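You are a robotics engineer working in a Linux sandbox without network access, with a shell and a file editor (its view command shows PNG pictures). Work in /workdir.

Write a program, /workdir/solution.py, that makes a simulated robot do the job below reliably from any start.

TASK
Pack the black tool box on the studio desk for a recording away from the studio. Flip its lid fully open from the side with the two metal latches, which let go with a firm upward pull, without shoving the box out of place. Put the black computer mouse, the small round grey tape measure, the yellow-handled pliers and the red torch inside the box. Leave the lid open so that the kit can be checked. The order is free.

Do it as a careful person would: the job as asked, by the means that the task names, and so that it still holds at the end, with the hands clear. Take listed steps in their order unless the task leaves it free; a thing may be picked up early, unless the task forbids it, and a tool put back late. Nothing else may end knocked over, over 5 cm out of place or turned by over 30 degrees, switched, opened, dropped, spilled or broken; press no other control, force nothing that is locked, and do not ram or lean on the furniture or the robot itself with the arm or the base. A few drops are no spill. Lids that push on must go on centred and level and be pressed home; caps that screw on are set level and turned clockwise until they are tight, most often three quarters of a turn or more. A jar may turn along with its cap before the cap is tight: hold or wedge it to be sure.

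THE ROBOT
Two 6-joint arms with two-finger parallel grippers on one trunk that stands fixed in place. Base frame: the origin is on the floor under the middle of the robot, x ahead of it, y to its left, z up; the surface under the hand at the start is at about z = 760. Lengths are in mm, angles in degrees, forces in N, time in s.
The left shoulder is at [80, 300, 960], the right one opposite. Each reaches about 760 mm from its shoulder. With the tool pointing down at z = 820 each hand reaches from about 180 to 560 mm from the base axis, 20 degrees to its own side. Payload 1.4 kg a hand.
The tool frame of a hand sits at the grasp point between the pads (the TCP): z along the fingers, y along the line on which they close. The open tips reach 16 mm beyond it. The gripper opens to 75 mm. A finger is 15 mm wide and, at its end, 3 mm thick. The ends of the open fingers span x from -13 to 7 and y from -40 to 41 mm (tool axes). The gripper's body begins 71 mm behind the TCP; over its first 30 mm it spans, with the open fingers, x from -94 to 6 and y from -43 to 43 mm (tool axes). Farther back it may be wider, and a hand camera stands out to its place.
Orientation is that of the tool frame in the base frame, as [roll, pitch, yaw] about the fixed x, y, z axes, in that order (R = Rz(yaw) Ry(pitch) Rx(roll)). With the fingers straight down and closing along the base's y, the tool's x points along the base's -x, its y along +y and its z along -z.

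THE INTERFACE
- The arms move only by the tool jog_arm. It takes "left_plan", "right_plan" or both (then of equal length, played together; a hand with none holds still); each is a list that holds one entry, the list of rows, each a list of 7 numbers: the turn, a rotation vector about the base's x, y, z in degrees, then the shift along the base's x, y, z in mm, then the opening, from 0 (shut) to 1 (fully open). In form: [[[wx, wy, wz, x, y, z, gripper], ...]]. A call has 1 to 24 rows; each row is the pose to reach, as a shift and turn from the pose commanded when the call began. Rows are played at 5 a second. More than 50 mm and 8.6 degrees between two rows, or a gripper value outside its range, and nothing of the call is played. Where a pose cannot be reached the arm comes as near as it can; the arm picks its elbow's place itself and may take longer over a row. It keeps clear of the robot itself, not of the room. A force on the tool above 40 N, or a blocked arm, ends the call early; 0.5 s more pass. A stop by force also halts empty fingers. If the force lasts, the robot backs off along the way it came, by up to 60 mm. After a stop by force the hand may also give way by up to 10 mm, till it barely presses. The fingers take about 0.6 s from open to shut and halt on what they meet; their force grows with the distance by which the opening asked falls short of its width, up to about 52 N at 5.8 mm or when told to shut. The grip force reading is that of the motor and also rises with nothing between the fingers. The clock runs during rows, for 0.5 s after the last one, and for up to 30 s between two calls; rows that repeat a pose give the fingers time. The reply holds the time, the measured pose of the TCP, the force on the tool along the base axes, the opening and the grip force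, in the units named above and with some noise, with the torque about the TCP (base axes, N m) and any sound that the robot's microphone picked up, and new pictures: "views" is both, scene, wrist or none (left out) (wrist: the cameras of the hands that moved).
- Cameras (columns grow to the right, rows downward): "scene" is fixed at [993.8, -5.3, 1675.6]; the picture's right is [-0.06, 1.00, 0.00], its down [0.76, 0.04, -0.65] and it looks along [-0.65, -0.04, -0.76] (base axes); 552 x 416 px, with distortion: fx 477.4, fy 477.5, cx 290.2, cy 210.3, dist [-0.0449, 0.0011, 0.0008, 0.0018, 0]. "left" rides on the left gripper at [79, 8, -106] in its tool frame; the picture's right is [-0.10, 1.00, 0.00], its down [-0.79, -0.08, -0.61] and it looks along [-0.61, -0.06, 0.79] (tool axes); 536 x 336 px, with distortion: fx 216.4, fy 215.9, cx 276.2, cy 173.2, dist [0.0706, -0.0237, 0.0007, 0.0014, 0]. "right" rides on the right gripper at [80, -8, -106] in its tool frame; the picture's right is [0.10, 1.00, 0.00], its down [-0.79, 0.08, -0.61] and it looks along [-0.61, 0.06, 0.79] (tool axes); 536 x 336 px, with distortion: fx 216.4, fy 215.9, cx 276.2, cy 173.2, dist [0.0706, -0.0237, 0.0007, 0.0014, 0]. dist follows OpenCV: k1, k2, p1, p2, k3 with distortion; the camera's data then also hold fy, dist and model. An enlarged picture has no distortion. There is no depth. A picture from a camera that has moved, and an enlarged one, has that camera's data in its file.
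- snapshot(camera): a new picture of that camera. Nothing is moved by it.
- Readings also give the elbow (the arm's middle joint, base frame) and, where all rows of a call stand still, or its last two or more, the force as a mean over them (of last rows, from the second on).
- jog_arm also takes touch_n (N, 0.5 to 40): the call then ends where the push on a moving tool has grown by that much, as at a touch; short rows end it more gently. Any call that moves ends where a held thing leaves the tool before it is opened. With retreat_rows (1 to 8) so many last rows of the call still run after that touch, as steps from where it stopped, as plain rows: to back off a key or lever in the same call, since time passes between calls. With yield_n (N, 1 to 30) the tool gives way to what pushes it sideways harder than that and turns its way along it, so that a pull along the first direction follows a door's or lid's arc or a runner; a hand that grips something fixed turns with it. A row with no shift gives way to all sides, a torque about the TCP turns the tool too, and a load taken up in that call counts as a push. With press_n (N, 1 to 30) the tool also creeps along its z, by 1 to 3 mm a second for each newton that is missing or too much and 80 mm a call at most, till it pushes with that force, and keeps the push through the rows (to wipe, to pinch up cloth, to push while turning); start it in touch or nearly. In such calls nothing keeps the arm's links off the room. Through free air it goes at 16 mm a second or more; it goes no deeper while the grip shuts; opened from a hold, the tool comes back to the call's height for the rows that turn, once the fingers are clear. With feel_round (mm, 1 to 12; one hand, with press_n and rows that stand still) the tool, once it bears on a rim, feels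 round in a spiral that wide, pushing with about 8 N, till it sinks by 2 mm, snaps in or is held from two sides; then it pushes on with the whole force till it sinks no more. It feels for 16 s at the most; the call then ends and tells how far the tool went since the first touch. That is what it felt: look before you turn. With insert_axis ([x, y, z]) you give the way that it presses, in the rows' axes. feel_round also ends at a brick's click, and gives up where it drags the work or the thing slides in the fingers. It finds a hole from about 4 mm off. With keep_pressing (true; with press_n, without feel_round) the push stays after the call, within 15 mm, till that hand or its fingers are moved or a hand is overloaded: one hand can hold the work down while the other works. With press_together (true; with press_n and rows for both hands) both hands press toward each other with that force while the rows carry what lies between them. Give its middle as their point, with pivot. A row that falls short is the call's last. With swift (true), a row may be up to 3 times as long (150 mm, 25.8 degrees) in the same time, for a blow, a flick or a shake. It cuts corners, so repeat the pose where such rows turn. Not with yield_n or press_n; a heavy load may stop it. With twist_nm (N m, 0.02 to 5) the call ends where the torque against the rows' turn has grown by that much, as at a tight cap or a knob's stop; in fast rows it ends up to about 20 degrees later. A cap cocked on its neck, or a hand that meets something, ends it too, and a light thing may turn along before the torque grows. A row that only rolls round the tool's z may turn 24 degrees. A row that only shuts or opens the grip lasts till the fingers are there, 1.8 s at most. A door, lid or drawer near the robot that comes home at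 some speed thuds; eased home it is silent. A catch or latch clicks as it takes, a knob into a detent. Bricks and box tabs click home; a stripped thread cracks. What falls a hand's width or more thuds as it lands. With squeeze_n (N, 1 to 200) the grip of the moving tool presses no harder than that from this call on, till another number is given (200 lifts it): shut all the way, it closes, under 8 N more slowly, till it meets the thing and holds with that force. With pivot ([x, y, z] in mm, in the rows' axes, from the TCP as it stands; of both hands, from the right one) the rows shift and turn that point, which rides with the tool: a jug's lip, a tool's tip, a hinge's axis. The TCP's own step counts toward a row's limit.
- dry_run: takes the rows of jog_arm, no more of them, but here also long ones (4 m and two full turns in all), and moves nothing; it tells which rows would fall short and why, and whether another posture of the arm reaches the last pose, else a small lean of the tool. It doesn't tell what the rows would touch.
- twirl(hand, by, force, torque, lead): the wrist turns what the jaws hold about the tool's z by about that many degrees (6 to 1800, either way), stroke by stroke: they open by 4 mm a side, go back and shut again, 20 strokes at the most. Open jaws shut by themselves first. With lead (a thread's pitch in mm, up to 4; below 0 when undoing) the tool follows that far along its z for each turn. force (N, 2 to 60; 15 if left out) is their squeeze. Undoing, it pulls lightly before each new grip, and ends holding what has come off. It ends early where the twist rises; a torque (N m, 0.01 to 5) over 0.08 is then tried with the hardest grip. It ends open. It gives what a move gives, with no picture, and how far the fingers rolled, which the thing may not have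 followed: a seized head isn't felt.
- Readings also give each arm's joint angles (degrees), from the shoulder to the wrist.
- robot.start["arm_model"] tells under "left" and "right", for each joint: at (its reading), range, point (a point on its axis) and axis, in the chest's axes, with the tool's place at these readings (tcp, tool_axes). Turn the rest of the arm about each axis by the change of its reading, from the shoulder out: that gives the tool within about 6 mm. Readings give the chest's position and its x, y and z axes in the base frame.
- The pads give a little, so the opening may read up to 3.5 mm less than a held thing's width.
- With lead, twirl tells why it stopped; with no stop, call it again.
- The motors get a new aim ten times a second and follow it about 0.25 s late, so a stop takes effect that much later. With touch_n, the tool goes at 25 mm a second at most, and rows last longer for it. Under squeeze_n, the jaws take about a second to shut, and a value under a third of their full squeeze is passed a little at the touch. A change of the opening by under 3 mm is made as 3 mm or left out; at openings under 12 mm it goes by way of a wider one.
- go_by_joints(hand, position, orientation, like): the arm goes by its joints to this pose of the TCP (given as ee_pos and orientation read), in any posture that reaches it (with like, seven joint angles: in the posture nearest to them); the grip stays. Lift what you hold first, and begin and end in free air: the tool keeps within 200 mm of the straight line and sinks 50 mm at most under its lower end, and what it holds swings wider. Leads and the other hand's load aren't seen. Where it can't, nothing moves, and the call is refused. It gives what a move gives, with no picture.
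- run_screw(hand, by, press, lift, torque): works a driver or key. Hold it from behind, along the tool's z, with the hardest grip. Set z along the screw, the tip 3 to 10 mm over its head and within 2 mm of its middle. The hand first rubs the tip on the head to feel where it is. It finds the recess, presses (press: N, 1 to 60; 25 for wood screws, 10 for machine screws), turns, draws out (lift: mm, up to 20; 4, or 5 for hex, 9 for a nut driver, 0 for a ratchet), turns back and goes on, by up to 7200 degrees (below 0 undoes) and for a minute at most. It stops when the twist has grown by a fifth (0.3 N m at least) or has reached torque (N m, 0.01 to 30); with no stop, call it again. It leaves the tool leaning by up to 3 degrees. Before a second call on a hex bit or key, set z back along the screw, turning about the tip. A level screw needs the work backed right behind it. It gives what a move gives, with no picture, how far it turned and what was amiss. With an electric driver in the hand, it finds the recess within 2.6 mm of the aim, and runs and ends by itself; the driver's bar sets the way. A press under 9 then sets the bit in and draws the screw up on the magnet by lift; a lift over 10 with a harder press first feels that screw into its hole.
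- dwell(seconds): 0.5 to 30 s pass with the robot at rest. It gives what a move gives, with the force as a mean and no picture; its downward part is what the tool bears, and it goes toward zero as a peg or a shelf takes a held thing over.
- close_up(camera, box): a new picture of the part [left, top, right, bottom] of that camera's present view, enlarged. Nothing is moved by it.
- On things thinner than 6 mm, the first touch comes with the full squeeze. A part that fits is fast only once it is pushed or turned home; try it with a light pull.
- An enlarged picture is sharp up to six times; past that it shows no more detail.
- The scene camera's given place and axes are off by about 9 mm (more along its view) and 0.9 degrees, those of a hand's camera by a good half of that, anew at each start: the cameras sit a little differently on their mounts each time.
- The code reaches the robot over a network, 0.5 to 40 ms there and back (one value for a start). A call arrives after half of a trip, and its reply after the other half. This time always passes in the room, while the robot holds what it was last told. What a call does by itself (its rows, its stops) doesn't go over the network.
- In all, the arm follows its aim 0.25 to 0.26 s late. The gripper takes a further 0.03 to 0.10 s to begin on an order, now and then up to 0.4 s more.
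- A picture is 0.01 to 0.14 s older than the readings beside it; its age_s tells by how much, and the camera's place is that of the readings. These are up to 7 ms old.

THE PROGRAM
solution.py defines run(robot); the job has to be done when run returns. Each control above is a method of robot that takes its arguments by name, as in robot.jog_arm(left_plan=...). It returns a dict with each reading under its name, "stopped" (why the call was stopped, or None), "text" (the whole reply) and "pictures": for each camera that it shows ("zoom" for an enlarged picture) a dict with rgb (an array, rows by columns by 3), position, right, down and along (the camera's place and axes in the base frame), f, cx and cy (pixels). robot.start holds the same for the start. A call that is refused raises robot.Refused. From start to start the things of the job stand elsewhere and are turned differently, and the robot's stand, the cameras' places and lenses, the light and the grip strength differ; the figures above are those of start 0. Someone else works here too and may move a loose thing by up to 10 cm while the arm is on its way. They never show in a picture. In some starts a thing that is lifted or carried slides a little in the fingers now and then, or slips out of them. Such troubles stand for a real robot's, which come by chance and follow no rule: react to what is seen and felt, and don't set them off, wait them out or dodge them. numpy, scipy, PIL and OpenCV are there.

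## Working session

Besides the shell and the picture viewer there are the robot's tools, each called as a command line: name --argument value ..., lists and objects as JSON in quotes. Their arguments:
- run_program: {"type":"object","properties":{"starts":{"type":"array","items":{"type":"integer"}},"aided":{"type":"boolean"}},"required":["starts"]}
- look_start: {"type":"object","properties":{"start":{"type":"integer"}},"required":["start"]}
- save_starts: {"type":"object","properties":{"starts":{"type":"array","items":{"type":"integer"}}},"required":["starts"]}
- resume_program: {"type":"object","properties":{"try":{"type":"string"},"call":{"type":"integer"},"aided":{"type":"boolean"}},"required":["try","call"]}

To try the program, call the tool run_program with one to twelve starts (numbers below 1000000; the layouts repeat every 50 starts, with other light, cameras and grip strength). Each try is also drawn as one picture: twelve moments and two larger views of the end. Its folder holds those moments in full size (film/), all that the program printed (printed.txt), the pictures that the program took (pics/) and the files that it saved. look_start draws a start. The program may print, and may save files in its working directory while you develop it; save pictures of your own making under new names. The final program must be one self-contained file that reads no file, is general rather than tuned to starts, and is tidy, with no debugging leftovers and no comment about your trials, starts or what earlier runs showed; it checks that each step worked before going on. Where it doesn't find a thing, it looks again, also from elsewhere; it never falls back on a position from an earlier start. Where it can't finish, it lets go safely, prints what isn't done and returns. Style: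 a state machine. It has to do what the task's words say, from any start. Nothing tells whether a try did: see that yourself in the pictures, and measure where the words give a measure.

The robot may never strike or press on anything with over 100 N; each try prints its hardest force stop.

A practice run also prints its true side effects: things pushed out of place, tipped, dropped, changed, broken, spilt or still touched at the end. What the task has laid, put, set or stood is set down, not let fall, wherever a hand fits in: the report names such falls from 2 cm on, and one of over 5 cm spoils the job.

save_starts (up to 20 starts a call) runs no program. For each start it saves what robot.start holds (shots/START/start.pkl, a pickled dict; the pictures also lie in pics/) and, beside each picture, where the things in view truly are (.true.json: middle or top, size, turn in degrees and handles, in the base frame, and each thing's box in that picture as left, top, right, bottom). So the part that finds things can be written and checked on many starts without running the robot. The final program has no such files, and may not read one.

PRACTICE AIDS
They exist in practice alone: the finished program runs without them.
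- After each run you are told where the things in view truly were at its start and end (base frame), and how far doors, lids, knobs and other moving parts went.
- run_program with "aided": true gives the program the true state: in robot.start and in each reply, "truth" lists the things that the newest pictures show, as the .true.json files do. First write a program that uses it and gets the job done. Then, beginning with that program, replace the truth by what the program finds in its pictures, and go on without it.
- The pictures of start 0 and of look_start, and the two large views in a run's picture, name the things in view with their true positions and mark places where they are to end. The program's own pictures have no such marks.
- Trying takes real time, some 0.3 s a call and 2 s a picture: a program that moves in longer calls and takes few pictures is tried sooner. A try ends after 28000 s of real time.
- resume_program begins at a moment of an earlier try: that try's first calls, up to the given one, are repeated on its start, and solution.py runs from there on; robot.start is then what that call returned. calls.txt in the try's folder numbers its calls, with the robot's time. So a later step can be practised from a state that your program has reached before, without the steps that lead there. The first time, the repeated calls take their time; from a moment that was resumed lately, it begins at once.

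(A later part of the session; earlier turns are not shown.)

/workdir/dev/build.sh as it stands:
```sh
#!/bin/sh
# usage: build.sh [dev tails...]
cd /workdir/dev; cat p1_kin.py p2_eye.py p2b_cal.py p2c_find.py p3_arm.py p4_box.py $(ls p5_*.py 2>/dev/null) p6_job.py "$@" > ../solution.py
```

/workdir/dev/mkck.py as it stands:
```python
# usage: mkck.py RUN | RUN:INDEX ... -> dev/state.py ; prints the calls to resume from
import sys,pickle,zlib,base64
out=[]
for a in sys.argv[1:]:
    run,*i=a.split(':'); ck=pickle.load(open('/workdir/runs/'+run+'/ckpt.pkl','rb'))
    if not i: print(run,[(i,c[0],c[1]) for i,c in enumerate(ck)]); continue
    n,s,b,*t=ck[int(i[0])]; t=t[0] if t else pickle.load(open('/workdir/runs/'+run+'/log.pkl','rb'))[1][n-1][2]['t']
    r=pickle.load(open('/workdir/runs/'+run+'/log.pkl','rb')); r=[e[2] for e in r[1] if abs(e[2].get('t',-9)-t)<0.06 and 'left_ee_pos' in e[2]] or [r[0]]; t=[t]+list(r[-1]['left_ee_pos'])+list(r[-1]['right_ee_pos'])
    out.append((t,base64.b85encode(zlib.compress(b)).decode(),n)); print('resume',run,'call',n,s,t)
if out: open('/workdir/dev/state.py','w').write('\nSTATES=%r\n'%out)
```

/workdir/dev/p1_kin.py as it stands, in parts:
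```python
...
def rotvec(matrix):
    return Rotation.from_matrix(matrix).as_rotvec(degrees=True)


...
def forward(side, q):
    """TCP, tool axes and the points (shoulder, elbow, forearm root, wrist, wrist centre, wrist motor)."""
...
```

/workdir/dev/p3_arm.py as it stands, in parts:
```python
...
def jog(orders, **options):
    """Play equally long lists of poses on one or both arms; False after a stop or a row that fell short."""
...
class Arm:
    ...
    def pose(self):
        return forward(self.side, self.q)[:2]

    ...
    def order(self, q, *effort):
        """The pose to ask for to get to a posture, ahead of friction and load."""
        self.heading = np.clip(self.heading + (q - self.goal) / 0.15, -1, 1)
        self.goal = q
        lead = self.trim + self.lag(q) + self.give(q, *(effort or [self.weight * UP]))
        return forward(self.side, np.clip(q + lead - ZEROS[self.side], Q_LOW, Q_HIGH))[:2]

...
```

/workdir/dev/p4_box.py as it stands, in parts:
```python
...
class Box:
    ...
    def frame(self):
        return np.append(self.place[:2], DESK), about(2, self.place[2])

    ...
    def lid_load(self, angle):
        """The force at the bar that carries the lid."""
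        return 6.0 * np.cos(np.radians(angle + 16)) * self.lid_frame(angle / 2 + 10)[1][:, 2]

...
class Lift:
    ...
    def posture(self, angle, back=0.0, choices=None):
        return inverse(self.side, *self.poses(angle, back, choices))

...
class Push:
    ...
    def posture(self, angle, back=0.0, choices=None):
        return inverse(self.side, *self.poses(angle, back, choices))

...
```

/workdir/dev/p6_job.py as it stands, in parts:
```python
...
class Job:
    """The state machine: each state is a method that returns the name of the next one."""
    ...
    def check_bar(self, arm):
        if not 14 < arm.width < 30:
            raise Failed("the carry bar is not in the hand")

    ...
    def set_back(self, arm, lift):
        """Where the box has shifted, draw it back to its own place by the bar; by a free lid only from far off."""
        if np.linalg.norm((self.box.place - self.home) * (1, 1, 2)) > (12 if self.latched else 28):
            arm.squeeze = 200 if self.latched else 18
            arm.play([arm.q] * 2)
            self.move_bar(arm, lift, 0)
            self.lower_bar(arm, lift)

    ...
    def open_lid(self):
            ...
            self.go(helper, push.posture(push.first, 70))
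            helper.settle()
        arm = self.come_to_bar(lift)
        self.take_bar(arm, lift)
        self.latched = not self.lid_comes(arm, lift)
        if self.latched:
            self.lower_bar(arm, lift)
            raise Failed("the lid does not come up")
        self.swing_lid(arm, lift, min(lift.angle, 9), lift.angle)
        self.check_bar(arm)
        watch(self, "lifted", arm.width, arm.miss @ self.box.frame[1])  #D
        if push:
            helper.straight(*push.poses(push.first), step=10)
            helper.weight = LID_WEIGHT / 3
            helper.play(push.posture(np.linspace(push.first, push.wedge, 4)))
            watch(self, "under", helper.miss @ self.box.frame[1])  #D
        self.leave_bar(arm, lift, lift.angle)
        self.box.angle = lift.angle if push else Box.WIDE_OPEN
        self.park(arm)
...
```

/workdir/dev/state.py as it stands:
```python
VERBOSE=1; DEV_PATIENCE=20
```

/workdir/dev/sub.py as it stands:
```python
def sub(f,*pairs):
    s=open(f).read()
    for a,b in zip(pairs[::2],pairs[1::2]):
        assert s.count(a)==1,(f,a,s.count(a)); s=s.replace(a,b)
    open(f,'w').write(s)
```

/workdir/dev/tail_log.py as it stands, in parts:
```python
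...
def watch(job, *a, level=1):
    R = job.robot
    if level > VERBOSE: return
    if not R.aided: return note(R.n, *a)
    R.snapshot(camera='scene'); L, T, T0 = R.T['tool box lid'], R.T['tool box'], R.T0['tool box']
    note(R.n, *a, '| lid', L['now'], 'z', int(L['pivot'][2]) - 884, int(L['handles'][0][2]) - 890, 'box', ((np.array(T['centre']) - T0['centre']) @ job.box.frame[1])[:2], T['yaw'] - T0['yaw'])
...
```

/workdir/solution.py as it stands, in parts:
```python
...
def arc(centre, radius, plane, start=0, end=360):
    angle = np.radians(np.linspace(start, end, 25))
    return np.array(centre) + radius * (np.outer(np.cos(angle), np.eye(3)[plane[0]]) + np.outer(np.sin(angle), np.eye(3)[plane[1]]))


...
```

run_program --starts '[71,78,74]' --aided true

```text
start 71: the program ran to its end; ended at 1038 s after 520 calls; force stops 1, the hardest at 40 N; side effects: none; picture: runs/070_start71/film.png
truly, at the start (base frame, mm): tool box lid middle [631.0, 37.0, 927.0], turned to -0.0 degrees (shut 0.0, open 105.0); computer mouse middle [509.0, -301.0, 779.0], turned -119.0 degrees; tool box middle [630.0, 37.0, 821.0], turned 88.0 degrees; tape measure middle [296.0, 39.0, 793.0], turned -74.0 degrees; pliers middle [269.0, -377.0, 768.0], turned 119.0 degrees; torch middle [291.0, -67.0, 782.0], turned 24.0 degrees; notepad middle [430.0, 430.0, 764.0], turned -90.0 degrees; water bottle middle [640.0, 390.0, 866.0], turned -90.0 degrees; tumbler middle [540.0, -510.0, 806.0], turned -90.0 degrees; lid middle [640.0, 390.0, 970.0], turned -90.0 degrees; controller play key middle [720.0, -318.0, 794.0], slid to -0.0 (shut 0.0, open 3.0); controller record key middle [720.0, -284.0, 794.0], slid to -0.0 (shut 0.0, open 3.0); controller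 stop key middle [720.0, -352.0, 794.0], slid to -0.0 (shut 0.0, open 3.0); controller arm key middle [720.0, -250.0, 794.0], slid to -0.0 (shut 0.0, open 3.0); controller undo key middle [720.0, -386.0, 794.0], slid to -0.0 (shut 0.0, open 3.0); controller bounce key middle [720.0, -420.0, 794.0], slid to -0.0 (shut 0.0, open 3.0)
truly, at the end (base frame, mm): tool box lid middle [435.0, 71.0, 977.0], turned to 105.0 degrees (shut 0.0, open 105.0); computer mouse middle [583.0, -55.0, 789.0], turned 177.0 degrees; tool box middle [610.0, 70.0, 821.0], turned 90.0 degrees; tape measure middle [640.0, -19.0, 797.0], turned -113.0 degrees; pliers middle [640.0, 171.0, 772.0], turned -103.0 degrees; torch middle [539.0, -36.0, 780.0], turned 89.0 degrees; notepad middle [430.0, 430.0, 764.0], turned -90.0 degrees; lid middle [640.0, 390.0, 970.0], turned -90.0 degrees; tumbler middle [540.0, -510.0, 806.0], turned -90.0 degrees; water bottle middle [640.0, 390.0, 866.0], turned -90.0 degrees; mug middle [570.0, -630.0, 807.0], turned -30.0 degrees
truly, parts that move: tool box lid turns from 0 (shut) to 105 (open) degrees: -0 at the start, -0 to 105 on the way, 105 at the end; controller play key slides from 0 (shut) to 3 (open) mm: -0 at the start, -0 to -0 on the way, -0 at the end; controller record key slides from 0 (shut) to 3 (open) mm: -0 at the start, -0 to -0 on the way, -0 at the end; controller stop key slides from 0 (shut) to 3 (open) mm: -0 at the start, -0 to -0 on the way, -0 at the end; controller arm key slides from 0 (shut) to 3 (open) mm: -0 at the start, -0 to -0 on the way, -0 at the end; controller undo key slides from 0 (shut) to 3 (open) mm: -0 at the start, -0 to -0 on the way, -0 at the end; controller bounce key slides from 0 (shut) to 3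 (open) mm: -0 at the start, -0 to -0 on the way, -0 at the end; interface mute key slides from 0 (shut) to 3 (open) mm: -0 at the start, -0 to -0 on the way, -0 at the end
rip 59.2 [-0.8  0.4  3.5]
  over 59.2 true z [ 63. 103.] tilt 1 
  set 59.2 [-1.8 -1.7 -0.4] true z [ 0. 39.] tilt 1 
  left true z [ 0. 38.] tilt 0 [ 1.2 -3.6  2. ]
  spot 2 False mouse [-1.5 -4.5 -2.1] 0.49 true z [ 0. 38.] tilt 0 [2.7 0.9 4.1]
mouse Packing right [   0.5  -35.5    8.1  -20.    42.6 -133.     5.8   84.8   76.4   41.2   -9.7] -18.92 loss 0.0 fall 37.88
  hover [ 1.1 -2.3  1.1] 0.5 rival [3.1 1.6 9.8] 0.38 true z [ 0. 38.] tilt 0 [1.7 3.2 3. ]
  hover [-0.8  4.3  0.4] 0.5 rival [ 75.1 -19.   -4.2] 0.37 true z [ 0. 38.] tilt 0 [ 2.5 -1.2  2.6]
  down [-2.2 -2.2  3.7] dz -4.52 69.36
  grip 61.6 [-2.1 -3.2  4.3]
  over 61.6 true z [122. 249.] tilt 80 
  set 61.6 [0.4 0.1 4.4] true z [ -3. 124.] tilt 81 
  left true z [-7. 66.] tilt 46 [-24.1  -8.8 -26.8]
  spot 2 True mouse [ 60.2  39.4 136.5] 0.36 true z [-7. 66.] tilt 46 [ -84.2  -48.2 -163.3]
  spot 3 True mouse [-24.9  -6.8 336.2] 0.38 true z [-7. 66.] tilt 46 [ 0.8 -2.  -2.9]
  spot 4 True mouse [-25.6   2.2 333.5] 0.41 true z [-7. 66.] tilt 46 [  1.6 -11.   -0.2]
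== 429 find t 840
  spot 2 False pliers [-31.1 -12.5 333.7] 0.68 true z [-2. 17.] tilt 1 [39.  23.2 21.9]
pliers Staging right [  0.5   1.9  -8.6   3.5  90.  337.7  88.4 -74.2] -25.23 loss 10.32 fall 0.0
  hover [ 0.1  2.6 -0.1] 0.63 rival [   0.2   -0.1 -360.1] 0.63 true z [-2. 17.] tilt 1 [39.  20.6 22. ]
  hover [ 1.6 -1.2  0.2] 0.56 rival [   0.1   -0.  -360. ] 0.56 true z [-2. 17.] tilt 1 [37.5 22.2 21.7]
  down [ 0.  -1.   1.2] dz -1.05 141.97
  grip 13.6 [-1.1 -0.7  1.8]
  over 13.6 true z [61. 85.] tilt 3 
  set 13.6 [-0.5  1.8  7.9] true z [-2. 22.] tilt 3 
  left true z [-2. 17.] tilt 1 [-34.4 -43.3  33.3]
  spot 2 False pliers [ -0.7  -3.1 360.8] 0.72 true z [-2. 17.] tilt 1 [-33.7 -40.2  32.5]
pliers Packing left [  0.5 -35.2   4.1 -61.5  75.7 137.9 -25.4   1.   51.3   8.  -32.2] -10.47 loss 0.0 fall 33.28
  hover [-3.9 -7.9 -0.2] 0.65 rival [ 0.  -0.3 -0.3] 0.65 true z [-2. 17.] tilt 1 [-29.8 -32.4  32.7]
  hover [ 0.7 -1.1 -0.1] 0.64 rival [0.2 0.1 0.2] 0.64 true z [-2. 17.] tilt 1 [-30.2 -32.8  32.9]
  down [-3.   1.7  1.2] dz -2.58 149.54
  grip 12.8 [-3.7  0.5  1.5]
  over 12.4 true z [103. 201.] tilt 66 
  set 12.4 [ 5.9  6.1 13.6] true z [-3. 81.] tilt 63 
  left true z [ 2. 21.] tilt 1 [ 1.1  6.5 -2.8]
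  spot 2 True pliers [  8.    9.8 358.3] 0.65 true z [ 2. 21.] tilt 1 [-6.9 -3.2 -1.1]
== 512 finish t 1009
box fit [0.5 0.2 0.2] 103.65 0.36 0.13
== 520 done t 1038
The kit is in the box and the lid is open.

start 78: the program ran to its end; ended at 963 s after 490 calls; force stops 0; side effects: none; picture: runs/070_start78/film.png
truly, at the start (base frame, mm): tool box lid middle [649.0, 78.0, 927.0], turned to -0.0 degrees (shut 0.0, open 105.0); computer mouse middle [609.0, -297.0, 779.0], turned -41.0 degrees; tool box middle [648.0, 78.0, 821.0], turned 80.0 degrees; tape measure middle [381.0, 262.0, 793.0], turned -21.0 degrees; pliers middle [337.0, -227.0, 768.0], turned -84.0 degrees; torch middle [358.0, -26.0, 782.0], turned 144.0 degrees; notepad middle [480.0, 480.0, 764.0], turned -90.0 degrees; tumbler middle [590.0, -460.0, 806.0], turned -90.0 degrees; water bottle middle [690.0, 440.0, 866.0], turned -90.0 degrees; lid middle [690.0, 440.0, 970.0], turned -90.0 degrees; mug middle [620.0, -580.0, 807.0], turned -30.0 degrees; controller stop key middle [770.0, -302.0, 794.0], slid to -0.0 (shut 0.0, open 3.0); controller play key middle [770.0, -268.0, 794.0], slid to -0.0 (shut 0.0, open 3.0); controller undo key middle [770.0, -336.0, 794.0], slid to -0.0 (shut 0.0, open 3.0); controller record key middle [770.0, -234.0, 794.0], slid to -0.0 (shut 0.0, open 3.0); controller bounce key middle [770.0, -370.0, 794.0], slid to -0.0 (shut 0.0, open 3.0)
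truly, at the end (base frame, mm): tool box lid middle [441.0, 130.0, 977.0], turned to 105.0 degrees (shut 0.0, open 105.0); computer mouse middle [622.0, -28.0, 786.0], turned -16.0 degrees; tool box middle [613.0, 103.0, 821.0], turned 81.0 degrees; tape measure middle [566.0, -24.0, 798.0], turned 86.0 degrees; pliers middle [649.0, 38.0, 772.0], turned -75.0 degrees; torch middle [578.0, 117.0, 780.0], turned -74.0 degrees; notepad middle [480.0, 480.0, 764.0], turned -90.0 degrees; lid middle [690.0, 440.0, 970.0], turned -90.0 degrees; tumbler middle [590.0, -460.0, 806.0], turned -90.0 degrees; mug middle [620.0, -580.0, 807.0], turned -30.0 degrees
truly, parts that move: tool box lid turns from 0 (shut) to 105 (open) degrees: -0 at the start, -0 to 105 on the way, 105 at the end; controller stop key slides from 0 (shut) to 3 (open) mm: -0 at the start, -0 to -0 on the way, -0 at the end; controller play key slides from 0 (shut) to 3 (open) mm: -0 at the start, -0 to -0 on the way, -0 at the end; controller undo key slides from 0 (shut) to 3 (open) mm: -0 at the start, -0 to -0 on the way, -0 at the end; controller record key slides from 0 (shut) to 3 (open) mm: -0 at the start, -0 to -0 on the way, -0 at the end; controller bounce key slides from 0 (shut) to 3 (open) mm: -0 at the start, -0 to -0 on the way, -0 at the end; controller arm key slides from 0 (shut) to 3 (open) mm: -0 at the start, -0 to -0 on the way, -0 at the end; interface mute key slides from 0 (shut) to 3 (open) mm: -0 at the start, -0 to -0 on the way, -0 at the end
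  39.6 -111.8  -12.4]
  spot 4 False mouse [-36.2 432.8   6.8] 0.44 true z [-10.  76.] tilt 38 [  60.  -103.2   -7.3]
tape measure Staging left [   0.5   36.8    1.1    0.2   90.   395.2 -152.8  133.1] -2.75 loss 8.0 fall 0.0
  hover [-2.6 -0.5 -0.9] 0.22 rival [ 14.3  39.1 184.3] 0.33 true z [ 0. 67.] tilt 1 [   7.9   -0.7 -178.1]
  hover [13.  -6.1  1.9] 0.23 rival [ 35.1  33.1 181.4] 0.3 true z [ 0. 67.] tilt 1 [ -7.6   4.9 179.1]
  down [-1.8 -1.   0.8] dz 0.45 147.54
  grip 31.9 [-3.  -1.   1.4]
  over 31.9 true z [ 51. 122.] tilt 3 
  set 31.9 [ 2.4 -3.1  8.1] true z [ 0. 68.] tilt 2 
  left true z [ 0. 67.] tilt 1 [ -2.1   1.6 178.9]
  spot 2 False tape measure [-1.1 -1.5  2.6] 0.43 true z [ 0. 67.] tilt 1 [ -1.    3.1 176.3]
tape measure Packing right [   0.5    7.7   -7.4   -1.2   68.7 -122.8  -46.1   22.9   64.4   42.3  -18. ] 5.15 loss 0.0 fall 21.22
  hover [-6.3  7.3  0.6] 0.31 rival [  2.9  -3.9 -10. ] 0.27 true z [ 0. 67.] tilt 1 [  5.3  -4.2 175.7]
  hover [-8.5  3.9  3.9] 0.28 rival [-10.7   9.1 181.4] 0.3 true z [ 0. 67.] tilt 1 [  8.3  -1.8 172.3]
  down [0.  0.3 0.5] dz -0.5 95.92
  grip 32.0 [-0.4  1.1  0.1]
  over 31.9 true z [115. 217.] tilt 39 
  carry [ 4.3  3.7 18.2]
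  left true z [134. 236.] tilt 41 [-118.1  125.1  -57.8]
put: the tape measure met something
== 412 recover t 823
  over 31.9 true z [ 51. 130.] tilt 11 
  set 31.9 [ 2.6  1.7 11. ] true z [-1. 78.] tilt 9 
  left true z [ 0. 67.] tilt 1 [  -1.    -3.  -178.9]
box fit [-10.5  -1.9  -0.2] 103.62 0.35 0.15
== 433 find t 855
  spot 2 False tape measure [ -6.7  -1.7 180. ] 0.43 true z [ 0. 67.] tilt 1 [ 5.6 -1.3  1.1]
tape measure Packing right [   0.4    8.8   -5.2    0.9   84.1 -115.6   36.2   22.6   83.1   40.1   -5.1] 5.6 loss 1.81 fall 13.65
  hover [ 6.7 -1.  -0.5] 0.35 rival [   0.    -0.1 -180.1] 0.35 true z [ 0. 67.] tilt 1 [-1.1 -0.3  1.6]
  hover [ 8.7 -1.3 -0.8] 0.32 rival [-4.5 -2.8 -9.5] 0.32 true z [ 0. 67.] tilt 1 [-5.7 -0.   2.1]
  down [ 0.4 -1.  -1.1] dz 1.07 113.06
  grip 31.9 [ 0.8  0.2 -1.1]
  over 31.9 true z [119. 215.] tilt 30 
  set 31.9 [ 7.1  0.2 15.1] true z [ 15. 113.] tilt 33 
  left true z [-5. 81.] tilt 103 [ -1.6 -46.9 179.1]
  spot 2 True tape measure [-48.1 -32.5 171.3] 0.37 true z [-5. 81.] tilt 103 [ 46.5 -14.4   7.7]
  spot 3 True tape measure [ -4.  -34.7 361.1] 0.42 true z [-5. 81.] tilt 103 [  2.4 -12.2 178. ]
== 484 finish t 943
box fit [-5.5 -2.1 -0.2] 104.56 0.3 0.13
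== 490 done t 963
The kit is in the box and the lid is open.

start 74: the program ran to its end; ended at 960 s after 448 calls; force stops 1, the hardest at 40 N; side effects: computer mouse was let fall 2 cm into its place; pliers was let fall 3 cm into its place; picture: runs/070_start74/film.png
truly, at the start (base frame, mm): tool box lid middle [600.0, 129.0, 927.0], turned to -0.0 degrees (shut 0.0, open 105.0); computer mouse middle [496.0, -308.0, 779.0], turned -27.0 degrees; tool box middle [599.0, 129.0, 821.0], turned 90.0 degrees; tape measure middle [369.0, 179.0, 793.0], turned -61.0 degrees; pliers middle [327.0, -303.0, 768.0], turned 124.0 degrees; torch middle [331.0, -132.0, 782.0], turned -16.0 degrees; notepad middle [480.0, 480.0, 764.0], turned -90.0 degrees; tumbler middle [590.0, -460.0, 806.0], turned -90.0 degrees; water bottle middle [690.0, 440.0, 866.0], turned -90.0 degrees; mug middle [620.0, -580.0, 807.0], turned -30.0 degrees; controller stop key middle [770.0, -302.0, 794.0], slid to -0.0 (shut 0.0, open 3.0); controller undo key middle [770.0, -336.0, 794.0], slid to -0.0 (shut 0.0, open 3.0); controller play key middle [770.0, -268.0, 794.0], slid to -0.0 (shut 0.0, open 3.0); controller bounce key middle [770.0, -370.0, 794.0], slid to -0.0 (shut 0.0, open 3.0); controller record key middle [770.0, -234.0, 794.0], slid to -0.0 (shut 0.0, open 3.0); controller arm key middle [770.0, -200.0, 794.0], slid to -0.0 (shut 0.0, open 3.0)
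truly, at the end (base frame, mm): tool box lid middle [412.0, 135.0, 977.0], turned to 105.0 degrees (shut 0.0, open 105.0); computer mouse middle [664.0, 18.0, 794.0], turned -140.0 degrees; tool box middle [587.0, 135.0, 821.0], turned 90.0 degrees; tape measure middle [618.0, -8.0, 798.0], turned 98.0 degrees; pliers middle [547.0, 206.0, 772.0], turned -83.0 degrees; torch middle [574.0, 24.0, 786.0], turned 58.0 degrees; notepad middle [480.0, 480.0, 764.0], turned -90.0 degrees; lid middle [690.0, 440.0, 970.0], turned -90.0 degrees; tumbler middle [590.0, -460.0, 806.0], turned -90.0 degrees
truly, parts that move: tool box lid turns from 0 (shut) to 105 (open) degrees: -0 at the start, -0 to 105 on the way, 105 at the end; controller stop key slides from 0 (shut) to 3 (open) mm: -0 at the start, -0 to -0 on the way, -0 at the end; controller undo key slides from 0 (shut) to 3 (open) mm: -0 at the start, -0 to -0 on the way, -0 at the end; controller play key slides from 0 (shut) to 3 (open) mm: -0 at the start, -0 to -0 on the way, -0 at the end; controller bounce key slides from 0 (shut) to 3 (open) mm: -0 at the start, -0 to -0 on the way, -0 at the end; controller record key slides from 0 (shut) to 3 (open) mm: -0 at the start, -0 to -0 on the way, -0 at the end; controller arm key slides from 0 (shut) to 3 (open) mm: -0 at the start, -0 to -0 on the way, -0 at the end; interface mute key slides from 0 (shut) to 3 (open) mm: -0 at the start, -0 to -0 on the way, -0 at the end
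32.2 true z [ 32. 107.] tilt 6 
  set 32.2 [ 2.7 -3.3 12. ] true z [ 0. 70.] tilt 6 
  left true z [ 0. 67.] tilt 1 [-8.   4.4 -1.6]
  spot 2 False tape measure [ -3.6   7.3 356.8] 0.41 true z [ 0. 67.] tilt 1 [-4.4 -3.   1.6]
  spot 3 False tape measure [ -2.9   7.5 358.9] 0.47 true z [ 0. 67.] tilt 1 [-5.1 -3.1 -0.6]
tape measure Packing right [   0.5   12.1   -4.    -0.7   50.2 -115.7  -17.1   74.7   74.6   46.9  -13.8] 3.98 loss 0.0 fall 28.88
  hover [ 3.8 -1.4  2. ] 0.32 rival [ 0.3 -0.1 -0.4] 0.32 true z [ 0. 67.] tilt 1 [-8.9 -1.7 -2.5]
  hover [ 2.2 -2.7 -3.6] 0.33 rival [   0.7    0.2 -182.6] 0.34 true z [ 0. 67.] tilt 1 [-8.1 -0.2  2.6]
  down [-0.4 -1.  -1.1] dz 1.2 112.8
  grip 32.4 [-1.1 -0.5  0.4]
  over 32.4 true z [127. 226.] tilt 34 
  set 32.4 [ 3.6 -2.5  6.6] true z [ 17. 118.] tilt 37 
  left true z [-5. 81.] tilt 103 [  -8.3  -51.7 -165.8]
  spot 2 True tape measure [-74.4 -38.6 332.5] 0.25 true z [-5. 81.] tilt 103 [  66.1  -13.1 -138.3]
  spot 3 True tape measure [ -1.5 -46.4 200.4] 0.28 true z [-5. 81.] tilt 103 [-6.8 -5.3 -6.3]
  spot 4 True tape measure [ -0.9 -46.1 200.2] 0.34 true z [-5. 81.] tilt 103 [-7.4 -5.6 -6. ]
pliers Staging right [  -0.5    4.1    0.    -1.4   89.6  389.  -190.5   -0. ] -11.86 loss 8.0 fall 0.0
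  hover [ 0.9 -0.5  0.3] 0.68 rival [-0.1 -0.1  0. ] 0.68 true z [-2. 17.] tilt 1 [40.8 -3.3 32.7]
  hover [0.2 0.9 0. ] 0.6 rival [  58.   -15.6 -328.8] 0.28 true z [-2. 17.] tilt 1 [40.6 -4.3 32.6]
  down [1.  2.8 3.2] dz -3.25 128.61
  grip 13.9 [1.4 2.2 3.4]
  over 13.9 true z [69. 88.] tilt 1 
  set 13.9 [0.6 0.9 0.7] true z [-1. 18.] tilt 1 
  left true z [-2. 17.] tilt 1 [ 19.4 -43.3  31.4]
  spot 2 False pliers [  2.    0.3 359.7] 0.71 true z [-2. 17.] tilt 1 [ 17.4 -43.7  31.7]
pliers Packing left [  0.5 -17.3   3.  -51.2  89.2 108.3 -10.5  86.9  64.4  13.8 -18.6] -3.27 loss 0.0 fall 30.53
  hover [-0.4 -6.7 -0.8] 0.66 rival [-0.1 -0.   0.1] 0.66 true z [-2. 17.] tilt 1 [ 17.8 -37.   32.5]
  hover [4.1 2.3 1.4] 0.53 rival [ 0.2  0.1 -0. ] 0.53 true z [-2. 17.] tilt 1 [ 13.7 -39.3  31. ]
  down [-0.9  2.1 -2.8] dz 2.51 51.51
  grip 13.0 [-1.8 -4.1 -2.3]
  over 12.7 true z [122. 207.] tilt 37 
  set 12.7 [-0.8 -1.   6.3] true z [-3. 81.] tilt 37 
  left true z [ 2. 21.] tilt 1 [-51.1  -0.7  21.8]
  spot 2 True pliers [ -0.1  10.  355.3] 0.7 true z [ 2. 21.] tilt 1 [-51.1 -10.7  26.5]
== 439 finish t 924
box fit [-7.4  0.9  0.1] 102.86 0.35 0.17
== 448 done t 960
The kit is in the box and the lid is open.
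```

```bash
cd /workdir/runs; for s in 71 78 74; do echo "#### $s"; grep -v "hover\|  down\|  grip\|  over\|  left\|  spot" 070_start$s/printed.txt | cut -c1-170 | sed -n 8,62p; done
```

```text
#### 71
== 48 find_latches t 85
fittings [628.2  38.2 268.2] 0.1 0.37 0.01 0.21
== 56 unlatch t 118
lift left 18 [ -0.4 -13.6 -28.5 -12.7   1.4] 16 Knock [   0.2    8.7    7.4 -108.4] 9
  call 66 STOP row 5 (left hand): the arm was blocked
unlatch: the hands were stopped short
== 69 recover t 200
  adrift left [ 5.4 -4.   6.6]
  adrift right [-0.3  1.   0.2]
box fit [-1.3 -0.9 -1.6] 0.5 0.42 0
== 82 unlatch t 219
lift left 18 [ -0.4 -11.9 -27.9 -14.1   1.5] 16 Knock [   0.7    8.6    7.9 -108.1] 9
  call 111 STOP row 4 (right hand): the force on the tool passed its limit at 40 N
113 blow 0 width 0.0 | lid 2.1 z 1 8 box [23.6 30.1] -1.0
unlatch: the carry bar is not in the hand
== 114 recover t 279
  adrift left [-7.5 -2.6 -8.4]
  adrift right [0.6 2.1 4.9]
box fit [-11.9  14.7   0.2] 3.05 0.41 0
== 127 unlatch t 298
lift left 18 [ -0.2 -10.  -22.8 -11.7   0.6] 17 Knock [   1.7    7.9    8.1 -110.1] 9
  call 136 heard: click
164 blow 0 width 21.6 | lid 11.2 z 1 42 box [27.  -0.3] 0.0
181 set back [ 9.  22.4  0.3] latched False | lid 2.1 z 1 8 box [27.   0.7] 0.0
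box fit [-4.4  1.6 -0.5] 2.66 0.37 0.16
== 188 open_lid t 419
lift left 103 [ -0.3  -8.6 -29.3  14.2  -1. ] 13 None
202 lifted 22.4 [ 2.7 -2.6 22.8] | lid 81.6 z 1 206 box [33.1 27.2] 1.0
208 left | lid 105.0 z 1 199 box [32.3 21.2] 2.0
box fit [-30.7   8.7   1.6] 103.2 0.39 0.17
214 end | lid 105.0 z 1 199 box [32.9 20.2] 2.0
pliers Packing right [   0.5   13.3   -7.7   -6.2   77.6 -103.7   18.3   64.9   96.2   44.9  -13.7] -28.07 loss 13.3 fall 42.28
  call 230 STOP row 14 (right hand): the held thing left the tool
pick: the pliers has slipped
== 230 recover t 518
  slipped at [ 267.  -367.3  850.9] 0.0 true z [-2. 17.] tilt 1 [10.5 27.5 -5.4]
  adrift left [-0.4  0.8 -1.9]
  adrift right [ 0.5 -0.2 -1.3]
box fit [1.8 0.4 0.1] 103.65 0.33 0.14
torch Packing right [  -1.    14.8   -3.4    0.2   90.  -104.2   16.5   44.    83.8   48.3   -5.1] -26.14 loss 11.53 fall 36.43
  set 29.2 [ 2.5 -9.   5.3] true z [  3. 128.] tilt 31 
mouse Packing right [  -0.5   -7.3   12.    15.7   76.1 -111.5    0.4   65.7   81.3   47.2   -8.9] -6.5 loss 2.21 fall 33.02
== 295 find t 630
tape measure Packing right [   0.5   12.2   -3.2   -0.3   84.4 -114.8  -18.6   74.    78.6   46.4  -12.3] 5.92 loss 0.0 fall 26.12
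  set 32.0 [-0.8 -0.8  0.2] true z [ 11. 111.] tilt 34 
mouse Staging right [  -0.5    9.7    0.     0.1   90.   565.6 -256.6   83.2] -26.32 loss 8.0 fall 0.0
  set 59.2 [-1.8 -1.7 -0.4] true z [ 0. 39.] tilt 1 
mouse Packing right [   0.5  -35.5    8.1  -20.    42.6 -133.     5.8   84.8   76.4   41.2   -9.7] -18.92 loss 0.0 fall 37.88
  set 61.6 [0.4 0.1 4.4] true z [ -3. 124.] tilt 81 
== 429 find t 840
pliers Staging right [  0.5   1.9  -8.6   3.5  90.  337.7  88.4 -74.2] -25.23 loss 10.32 fall 0.0
  set 13.6 [-0.5  1.8  7.9] true z [-2. 22.] tilt 3 
pliers Packing left [  0.5 -35.2   4.1 -61.5  75.7 137.9 -25.4   1.   51.3   8.  -32.2] -10.47 loss 0.0 fall 33.28
  set 12.4 [ 5.9  6.1 13.6] true z [-3. 81.] tilt 63 
== 512 finish t 1009
#### 78
== 48 find_latches t 84
fittings [645.8  80.1  80.5] 0.38 -0.06 0.22 -0.02
== 56 unlatch t 117
lift left 18 [ -0.5  -2.4 -32.9 -16.8  -0.2] 16 Knock [   0.8    8.     8.9 -120.8] 9
  call 93 STOP row 4 (left hand): the held thing left the tool
95 blow 0 width 0.0 | lid 2.4 z 1 9 box [14.3 -0.7] 0.0
unlatch: the carry bar is not in the hand
== 96 recover t 238
  adrift left [ 1.2 -0.6 -1.9]
  adrift right [-0.9 -1.  -1.4]
box fit [ 4.  13.6 -0.5] 4.0 0.43 0
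== 108 unlatch t 253
lift left 18 [ -0.4  -1.5 -32.7 -16.7   0.1] 16 Knock [  -0.1    7.9    9.9 -123.5] 9
126 set back [ 4.1 15.9 -0.4] latched False | lid 2.4 z 1 9 box [14.3 -0.5] 0.0
box fit [-1.9 -0.3 -0.2] 4.0 0.42 0.24
== 132 open_lid t 303
lift left 103 [ -0.4   1.8 -32.8  14.8   1.4] 12 None
  call 145 STOP row 21 (left hand): the held thing left the tool
open_lid: the carry bar is not in the hand
== 145 recover t 336
  adrift left [ 0.7 -1.  -2.7]
  adrift right [-1.7  1.5  1.9]
box fit [-2.5  0.7 -0.1] 3.36 0.4 0.14
== 156 open_lid t 351
lift left 103 [ -0.7  -2.  -32.5  14.8  -1.1] 12 None
172 lifted 22.1 [ 2.6 -1.9 29.3] | lid 76.4 z 1 203 box [20.  41.2] 0.0
177 left | lid 105.0 z 1 199 box [18.4 38.9] 1.0
box fit [-29.6  10.9   1.9] 106.96 0.31 0.13
183 end | lid 105.0 z 1 199 box [19.7 38.3] 1.0
pliers Packing right [ -0.5  -6.9   2.2 -42.9  52.7 -36.2 -24.6  54.  -84.8 -26.8  33.8] 0.45 loss 0.0 fall 23.45
  set 54.7 [-2.9  1.6  0.4] true z [-5. 67.] tilt 34 
torch Packing right [ -0.5 -17.3  -9.7  11.4  35.2 -36.6 -13.3  51.7 -85.6 -28.3  30. ] -2.53 loss 0.2 fall 28.23
  set 40.1 [ 0.1  0.6 -0. ] true z [ 7. 88.] tilt 46 
mouse Packing right [  -0.5    3.3  -12.7    8.2   77.2 -116.7   -1.7   53.1   71.9   41.6  -10.5] -3.56 loss 3.15 fall 33.64
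  set 57.4 [ 3.1 -2.5  3.4] true z [  8. 108.] tilt 37 
tape measure Staging left [   0.5   36.8    1.1    0.2   90.   395.2 -152.8  133.1] -2.75 loss 8.0 fall 0.0
  set 31.9 [ 2.4 -3.1  8.1] true z [ 0. 68.] tilt 2 
tape measure Packing right [   0.5    7.7   -7.4   -1.2   68.7 -122.8  -46.1   22.9   64.4   42.3  -18. ] 5.15 loss 0.0 fall 21.22
  carry [ 4.3  3.7 18.2]
put: the tape measure met something
== 412 recover t 823
  set 31.9 [ 2.6  1.7 11. ] true z [-1. 78.] tilt 9 
box fit [-10.5  -1.9  -0.2] 103.62 0.35 0.15
== 433 find t 855
tape measure Packing right [   0.4    8.8   -5.2    0.9   84.1 -115.6   36.2   22.6   83.1   40.1   -5.1] 5.6 loss 1.81 fall 13.65
  set 31.9 [ 7.1  0.2 15.1] true z [ 15. 113.] tilt 33 
== 484 finish t 943
box fit [-5.5 -2.1 -0.2] 104.56 0.3 0.13
== 490 done t 963
The kit is in the box and the lid is open.
#### 74
== 48 find_latches t 85
fittings [606.2 132.1  90.6] 0.42 0.03 0.16 0.01
== 56 unlatch t 118
lift left 18 [ -1.   -5.6 -19.6 -12.2  -0.2] 17 Knock [  1.5   9.2   6.7 -95.7] 9
  call 91 STOP row 3 (right hand): the force on the tool passed its limit at 40 N
93 blow 0 width 21.6 | lid 2.1 z 1 8 box [14.4 30.8] 0.0
unlatch: the hands were stopped short
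== 97 recover t 257
  anchor left [ -3.4  -4.9 -15.5] [-0.5  2.5 -0.5]
  adrift left [-0.7 -3.8  9.3]
  adrift right [ 0.  -0.2  5.8]
box fit [ 1.5  4.5 -0.3] 2.57 0.44 0
== 110 unlatch t 278
lift left 18 [ -0.1  -2.9 -14.6 -12.    1.4] 18 Knock [ -0.9   9.2   8.3 -93.9] 9
  call 137 left  SHORT (row 1: the arm can't take that pose from this posture; short by 0.0 mm and 3.0 degrees)
  call 138 left  SHORT (row 14: joint 4 at its end (1 is at the shoulder); short by 6.0 mm and 1.0 degrees)
139 set back [-11.6   4.5  -0.3] latched False | lid 2.3 z 1 9 box [ 6.1 12. ] 0.0
  adrift left [ 1.6 -0.4 -7.4]
box fit [2.8 1.1 0.2] 3.59 0.44 0.17
== 146 open_lid t 352
lift left 103 [  0.9  14.7 -20.4  14.6  -0.1] 15 None
160 lifted 22.3 [-0.2  0.1 -0.4] | lid 101.6 z 1 202 box [ 6.1 12. ] 0.0
165 left | lid 105.0 z 1 199 box [ 6.1 12. ] 0.0
box fit [-5.9  2.1 -0.2] 104.01 0.31 0.13
171 end | lid 105.0 z 1 199 box [ 6.1 12. ] 0.0
pliers Packing right [  0.4   4.5  -6.1 -25.1  58.3 -96.  -20.4  68.4 102.2  40.7 -30.4] -25.22 loss 13.41 fall 42.23
== 179 find t 454
torch Packing right [  -0.5   12.    23.6   13.3   87.7 -104.4   25.7    4.5   63.7   44.6    5.8] -13.37 loss 4.7 fall 35.5
  set 28.6 [ 0.1 -0.7  6.6] true z [ -1. 131.] tilt 34 
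mouse Packing right [   0.5  -15.7   -7.   -16.    74.4 -119.   -28.4   72.7   74.    45.1  -17. ] -4.1 loss 0.0 fall 33.69
  set 62.9 [ 3.  -0.4  4.9] true z [ -6. 122.] tilt 63 
tape measure Staging left [  -0.8   56.5    5.4   -0.1   88.8  400.6 -198.1  -58.4] -7.79 loss 12.26 fall 0.0
  set 32.2 [ 2.7 -3.3 12. ] true z [ 0. 70.] tilt 6 
tape measure Packing right [   0.5   12.1   -4.    -0.7   50.2 -115.7  -17.1   74.7   74.6   46.9  -13.8] 3.98 loss 0.0 fall 28.88
  set 32.4 [ 3.6 -2.5  6.6] true z [ 17. 118.] tilt 37 
pliers Staging right [  -0.5    4.1    0.    -1.4   89.6  389.  -190.5   -0. ] -11.86 loss 8.0 fall 0.0
  set 13.9 [0.6 0.9 0.7] true z [-1. 18.] tilt 1 
pliers Packing left [  0.5 -17.3   3.  -51.2  89.2 108.3 -10.5  86.9  64.4  13.8 -18.6] -3.27 loss 0.0 fall 30.53
  set 12.7 [-0.8 -1.   6.3] true z [-3. 81.] tilt 37 
== 439 finish t 924
box fit [-7.4  0.9  0.1] 102.86 0.35 0.17
== 448 done t 960
The kit is in the box and the lid is open.
```

View /workdir/runs/070_start78/film.png

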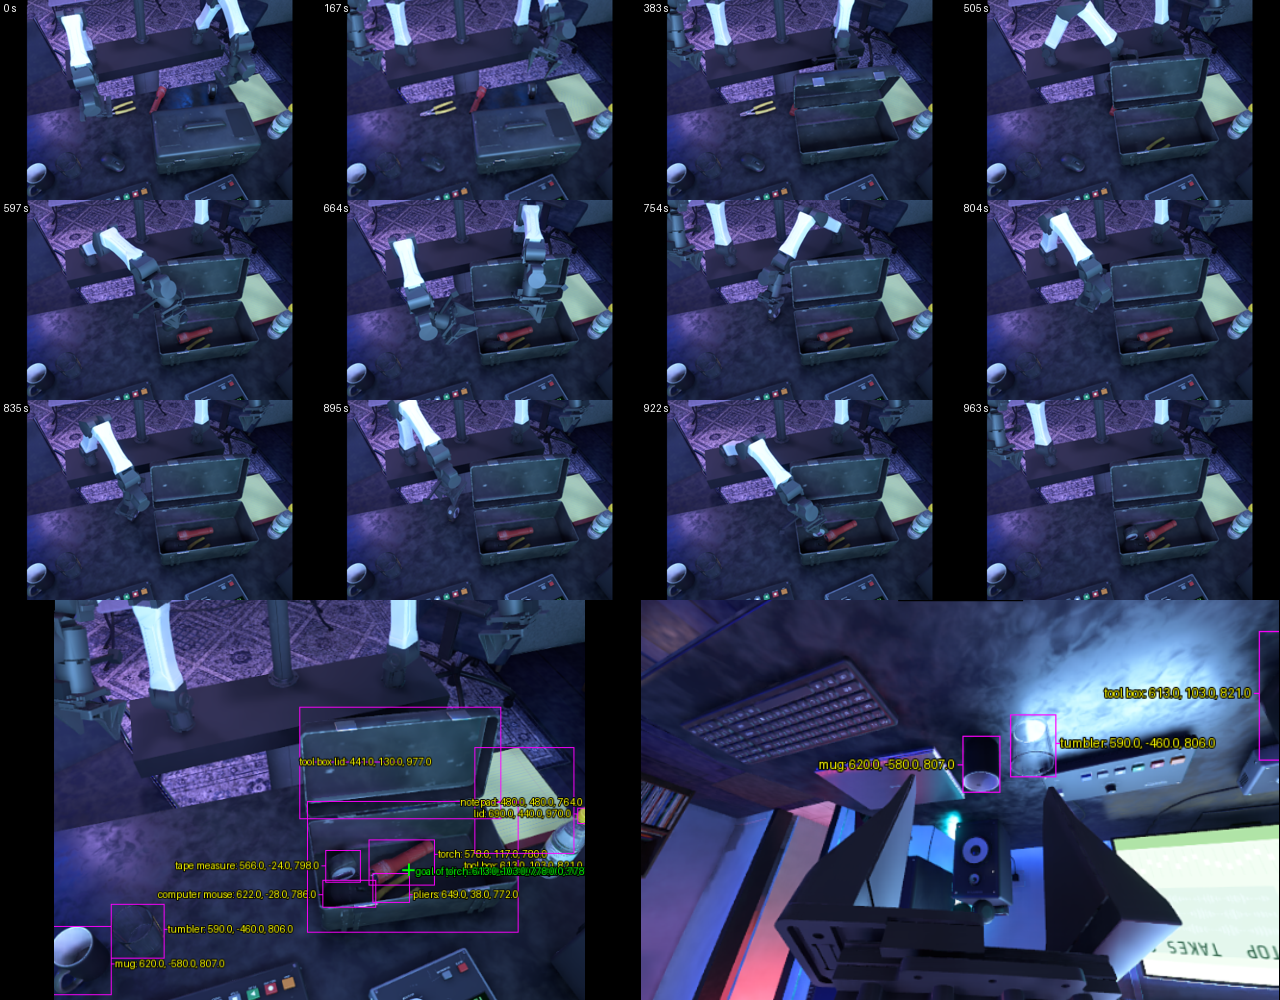

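```bash
cd /workdir/dev; python3 mkck.py 070_start78 | head -1 | cut -c1-600; python3 mkck.py 070_start71 | head -1 | cut -c1-600
cat > x16.py <<'EOF'

def swing_lid(self, arm, lift, start, end):
    angles, twist = np.linspace(start, end, int((end - start) / 3.5) + 2)[1:], -0.25 * self.box.frame[1][:, 0]
    for i in range(0, len(angles), 3):
        arm.squeeze = 18 if angles[i] < 42 else LATE
        jog({arm: [arm.order(lift.posture(angle), self.box.lid_load(angle), twist) for angle in angles[i:i + 3]]})
        want = forward(arm.side, arm.goal)[1]
        watch(self, "swing", angles[i:i + 3][-1], arm.squeeze, "w", arm.width, "miss", arm.miss @ self.box.frame[1], "rot", rotvec(arm.pose[1] @ want.T) @ self.box.frame[1])
        if arm.width < 14: break
    raise SystemExit
Job.swing_lid = swing_lid
EOF
```

```text
070_start78 [(0, 0, 'survey'), (1, 48, 'find_latches'), (2, 51, 'choose'), (3, 52, 'choose'), (4, 53, 'choose'), (5, 54, 'choose'), (6, 55, 'choose'), (7, 56, 'unlatch'), (8, 96, 'recover'), (9, 107, 'choose'), (10, 108, 'unlatch'), (11, 131, 'choose'), (12, 132, 'open_lid'), (13, 145, 'recover'), (14, 155, 'choose'), (15, 156, 'open_lid'), (16, 184, 'choose'), (17, 185, 'pick'), (18, 202, 'put'), (19, 220, 'check'), (20, 226, 'choose'), (21, 227, 'pick'), (22, 247, 'put'), (23, 266, 'check'), (24, 273, 'choose'), (25, 274, 'pick'), (26, 294, 'put'), (27, 306, 'check'), (28, 345, 'choose'), (2
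070_start71 [(0, 0, 'survey'), (1, 48, 'find_latches'), (2, 51, 'choose'), (3, 52, 'choose'), (4, 53, 'choose'), (5, 54, 'choose'), (6, 55, 'choose'), (7, 56, 'unlatch'), (8, 69, 'recover'), (9, 81, 'choose'), (10, 82, 'unlatch'), (11, 114, 'recover'), (12, 126, 'choose'), (13, 127, 'unlatch'), (14, 187, 'choose'), (15, 188, 'open_lid'), (16, 215, 'choose'), (17, 216, 'pick'), (18, 230, 'recover'), (19, 243, 'choose'), (20, 244, 'pick'), (21, 260, 'put'), (22, 282, 'check'), (23, 289, 'choose'), (24, 290, 'pick'), (25, 295, 'find'), (26, 301, 'choose'), (27, 302, 'pick'), (28, 322, 'put'), (29
```

```bash
cd /workdir/dev; python3 mkck.py 070_start78:12; echo "VERBOSE=1; DEV_PATIENCE=3; LATE=9" >> state.py; ./build.sh state.py tail_log.py x16.py
```

```text
resume 070_start78 call 132 open_lid [305.3, 500.5, 311.6, 1098.7, 406.3, 91.7, 1105.5]
```

resume_program --try "070_start78" --call 132 --aided true

```text
start 78: the program ran to its end; ended at 339 s after 29 calls; force stops 0; side effects: tool box lid is still touched; picture: runs/071_start78/film.png
truly, at the start (base frame, mm): tool box lid middle [649.0, 78.0, 927.0], turned to -0.0 degrees (shut 0.0, open 105.0); computer mouse middle [609.0, -297.0, 779.0], turned -41.0 degrees; tool box middle [648.0, 78.0, 821.0], turned 80.0 degrees; tape measure middle [381.0, 262.0, 793.0], turned -21.0 degrees; pliers middle [337.0, -227.0, 768.0], turned -84.0 degrees; torch middle [358.0, -26.0, 782.0], turned 144.0 degrees; notepad middle [480.0, 480.0, 764.0], turned -90.0 degrees; tumbler middle [590.0, -460.0, 806.0], turned -90.0 degrees; water bottle middle [690.0, 440.0, 866.0], turned -90.0 degrees; lid middle [690.0, 440.0, 970.0], turned -90.0 degrees; mug middle [620.0, -580.0, 807.0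], turned -30.0 degrees; controller stop key middle [770.0, -302.0, 794.0], slid to -0.0 (shut 0.0, open 3.0); controller play key middle [770.0, -268.0, 794.0], slid to -0.0 (shut 0.0, open 3.0); controller undo key middle [770.0, -336.0, 794.0], slid to -0.0 (shut 0.0, open 3.0); controller record key middle [770.0, -234.0, 794.0], slid to -0.0 (shut 0.0, open 3.0); controller bounce key middle [770.0, -370.0, 794.0], slid to -0.0 (shut 0.0, open 3.0)
truly, at the end (base frame, mm): tool box lid middle [491.0, 121.0, 985.0], turned to 97.3 degrees (shut 0.0, open 105.0); computer mouse middle [609.0, -297.0, 779.0], turned -41.0 degrees; tool box middle [650.0, 92.0, 822.0], turned 80.0 degrees; tape measure middle [381.0, 262.0, 793.0], turned -21.0 degrees; pliers middle [337.0, -227.0, 768.0], turned -84.0 degrees; torch middle [358.0, -26.0, 782.0], turned 144.0 degrees; lid middle [690.0, 440.0, 970.0], turned -90.0 degrees; water bottle middle [690.0, 440.0, 866.0], turned -90.0 degrees; notepad middle [480.0, 480.0, 764.0], turned -90.0 degrees; tumbler middle [590.0, -460.0, 806.0], turned -90.0 degrees; interface mute key middle [849.0, 122.0, 814.0], slid to -0.0 (shut 0.0, open 3.0); interface speaker pair key middle [852.0, 87.0, 814.0], slid to -0.0 (shut 0.0, open 3.0); mug middle [620.0, -580.0, 807.0], turned -30.0 degrees
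truly, parts that move: tool box lid turns from 0 (shut) to 105 (open) degrees: -0 at the start, -0 to 97.3 on the way, 97.3 at the end; controller stop key slides from 0 (shut) to 3 (open) mm: -0 at the start, -0 to -0 on the way, -0 at the end; controller play key slides from 0 (shut) to 3 (open) mm: -0 at the start, -0 to -0 on the way, -0 at the end; controller undo key slides from 0 (shut) to 3 (open) mm: -0 at the start, -0 to -0 on the way, -0 at the end; controller record key slides from 0 (shut) to 3 (open) mm: -0 at the start, -0 to -0 on the way, -0 at the end; controller bounce key slides from 0 (shut) to 3 (open) mm: -0 at the start, -0 to -0 on the way, -0 at the end; controller arm key slides from 0 (shut) to 3 (open) mm: -0 at the start, -0 to -0 on the way, -0 at the end; interface mute key slides from 0 (shut) to 3 (open) mm: -0 at the start, -0 to -0 on the way, -0 at the end
== 132 open_lid t 305
lift left 103 [ -0.4  -0.2 -33.1  14.8   1. ] 12 None
145 swing 19.44 18 w 20.7 miss [-1.3 -2.4  1.8] rot [-0.1  0.5  0.2] | lid 17.5 z 1 64 box [14.3 -0.5] 0.0
147 swing 29.89 18 w 20.5 miss [-1.2 -2.1  1.4] rot [-0.   0.6  0. ] | lid 27.5 z 1 98 box [14.1  0.5] 0.0
149 swing 40.33 18 w 20.5 miss [-0.8 -0.8  1.8] rot [-0.1  0.5  0.1] | lid 37.9 z 1 130 box [14.1  0.5] 0.0
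151 swing 50.78 9 w 20.9 miss [-0.7 -0.3  2.4] rot [-0.   0.5 -0.4] | lid 48.0 z 1 157 box [14.1  0.5] 0.0
153 swing 61.22 9 w 21.8 miss [-0.5 -1.1  2.4] rot [ 0.   0.5 -0.3] | lid 56.9 z 1 176 box [14.1  0.5] 0.0
155 swing 71.67 9 w 22.3 miss [-0.6 -0.1  3.9] rot [-0.2  0.5 -0.2] | lid 66.3 z 1 192 box [14.1  0.5] 0.0
157 swing 82.11 9 w 22.3 miss [-0.3  0.2  6.8] rot [-0.3  0.4 -0.1] | lid 75.4 z 1 202 box [14.1  0.5] 0.0
159 swing 92.56 9 w 22.1 miss [-0.5  0.4  8.5] rot [-0.9  0.3  0. ] | lid 85.4 z 1 207 box [14.1  0.5] 0.0
161 swing 103.0 9 w 22.3 miss [-0.4  1.2  8.4] rot [-1.1  0.3 -0.1] | lid 97.3 z 1 205 box [14.1  0.5] 0.0
```

```bash
cd /workdir/dev; export OMP_NUM_THREADS=1 OPENBLAS_NUM_THREADS=1
cat > e204.py <<'EOF'
from sub import sub
sub('p6_job.py',
'''    def swing_lid(self, arm, lift, start, end):
        angles, twist = np.linspace(start, end, int((end - start) / 3.5) + 2)[1:], -0.25 * self.box.frame[1][:, 0]
        jog({arm: [arm.order(lift.posture(angle), self.box.lid_load(angle), twist) for angle in angles]})
''',
'''    def swing_lid(self, arm, lift):
        """Lead the lid along its arc. Higher up the grip eases, so that the bar turns in it without dragging the box."""
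        angles, twist = np.linspace(9, lift.angle, int((lift.angle - 9) / 3.5) + 2)[1:], -0.25 * self.box.frame[1][:, 0]
        for arm.squeeze, part in ((18, angles[angles < 42]), (9, angles[angles >= 42])):
            jog({arm: [arm.order(lift.posture(angle), self.box.lid_load(angle), twist) for angle in part]})
            self.check_bar(arm)
''',
'''        self.swing_lid(arm, lift, min(lift.angle, 9), lift.angle)
        self.check_bar(arm)
''',
'''        self.swing_lid(arm, lift)
''',
'(12 if self.latched else 28)', '(12 if self.latched else 24)')
EOF
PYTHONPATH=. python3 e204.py
echo "VERBOSE=1; DEV_PATIENCE=20" > state.py; ./build.sh state.py tail_log.py; python3 -m py_compile ../solution.py
```

```text
(no output)
```

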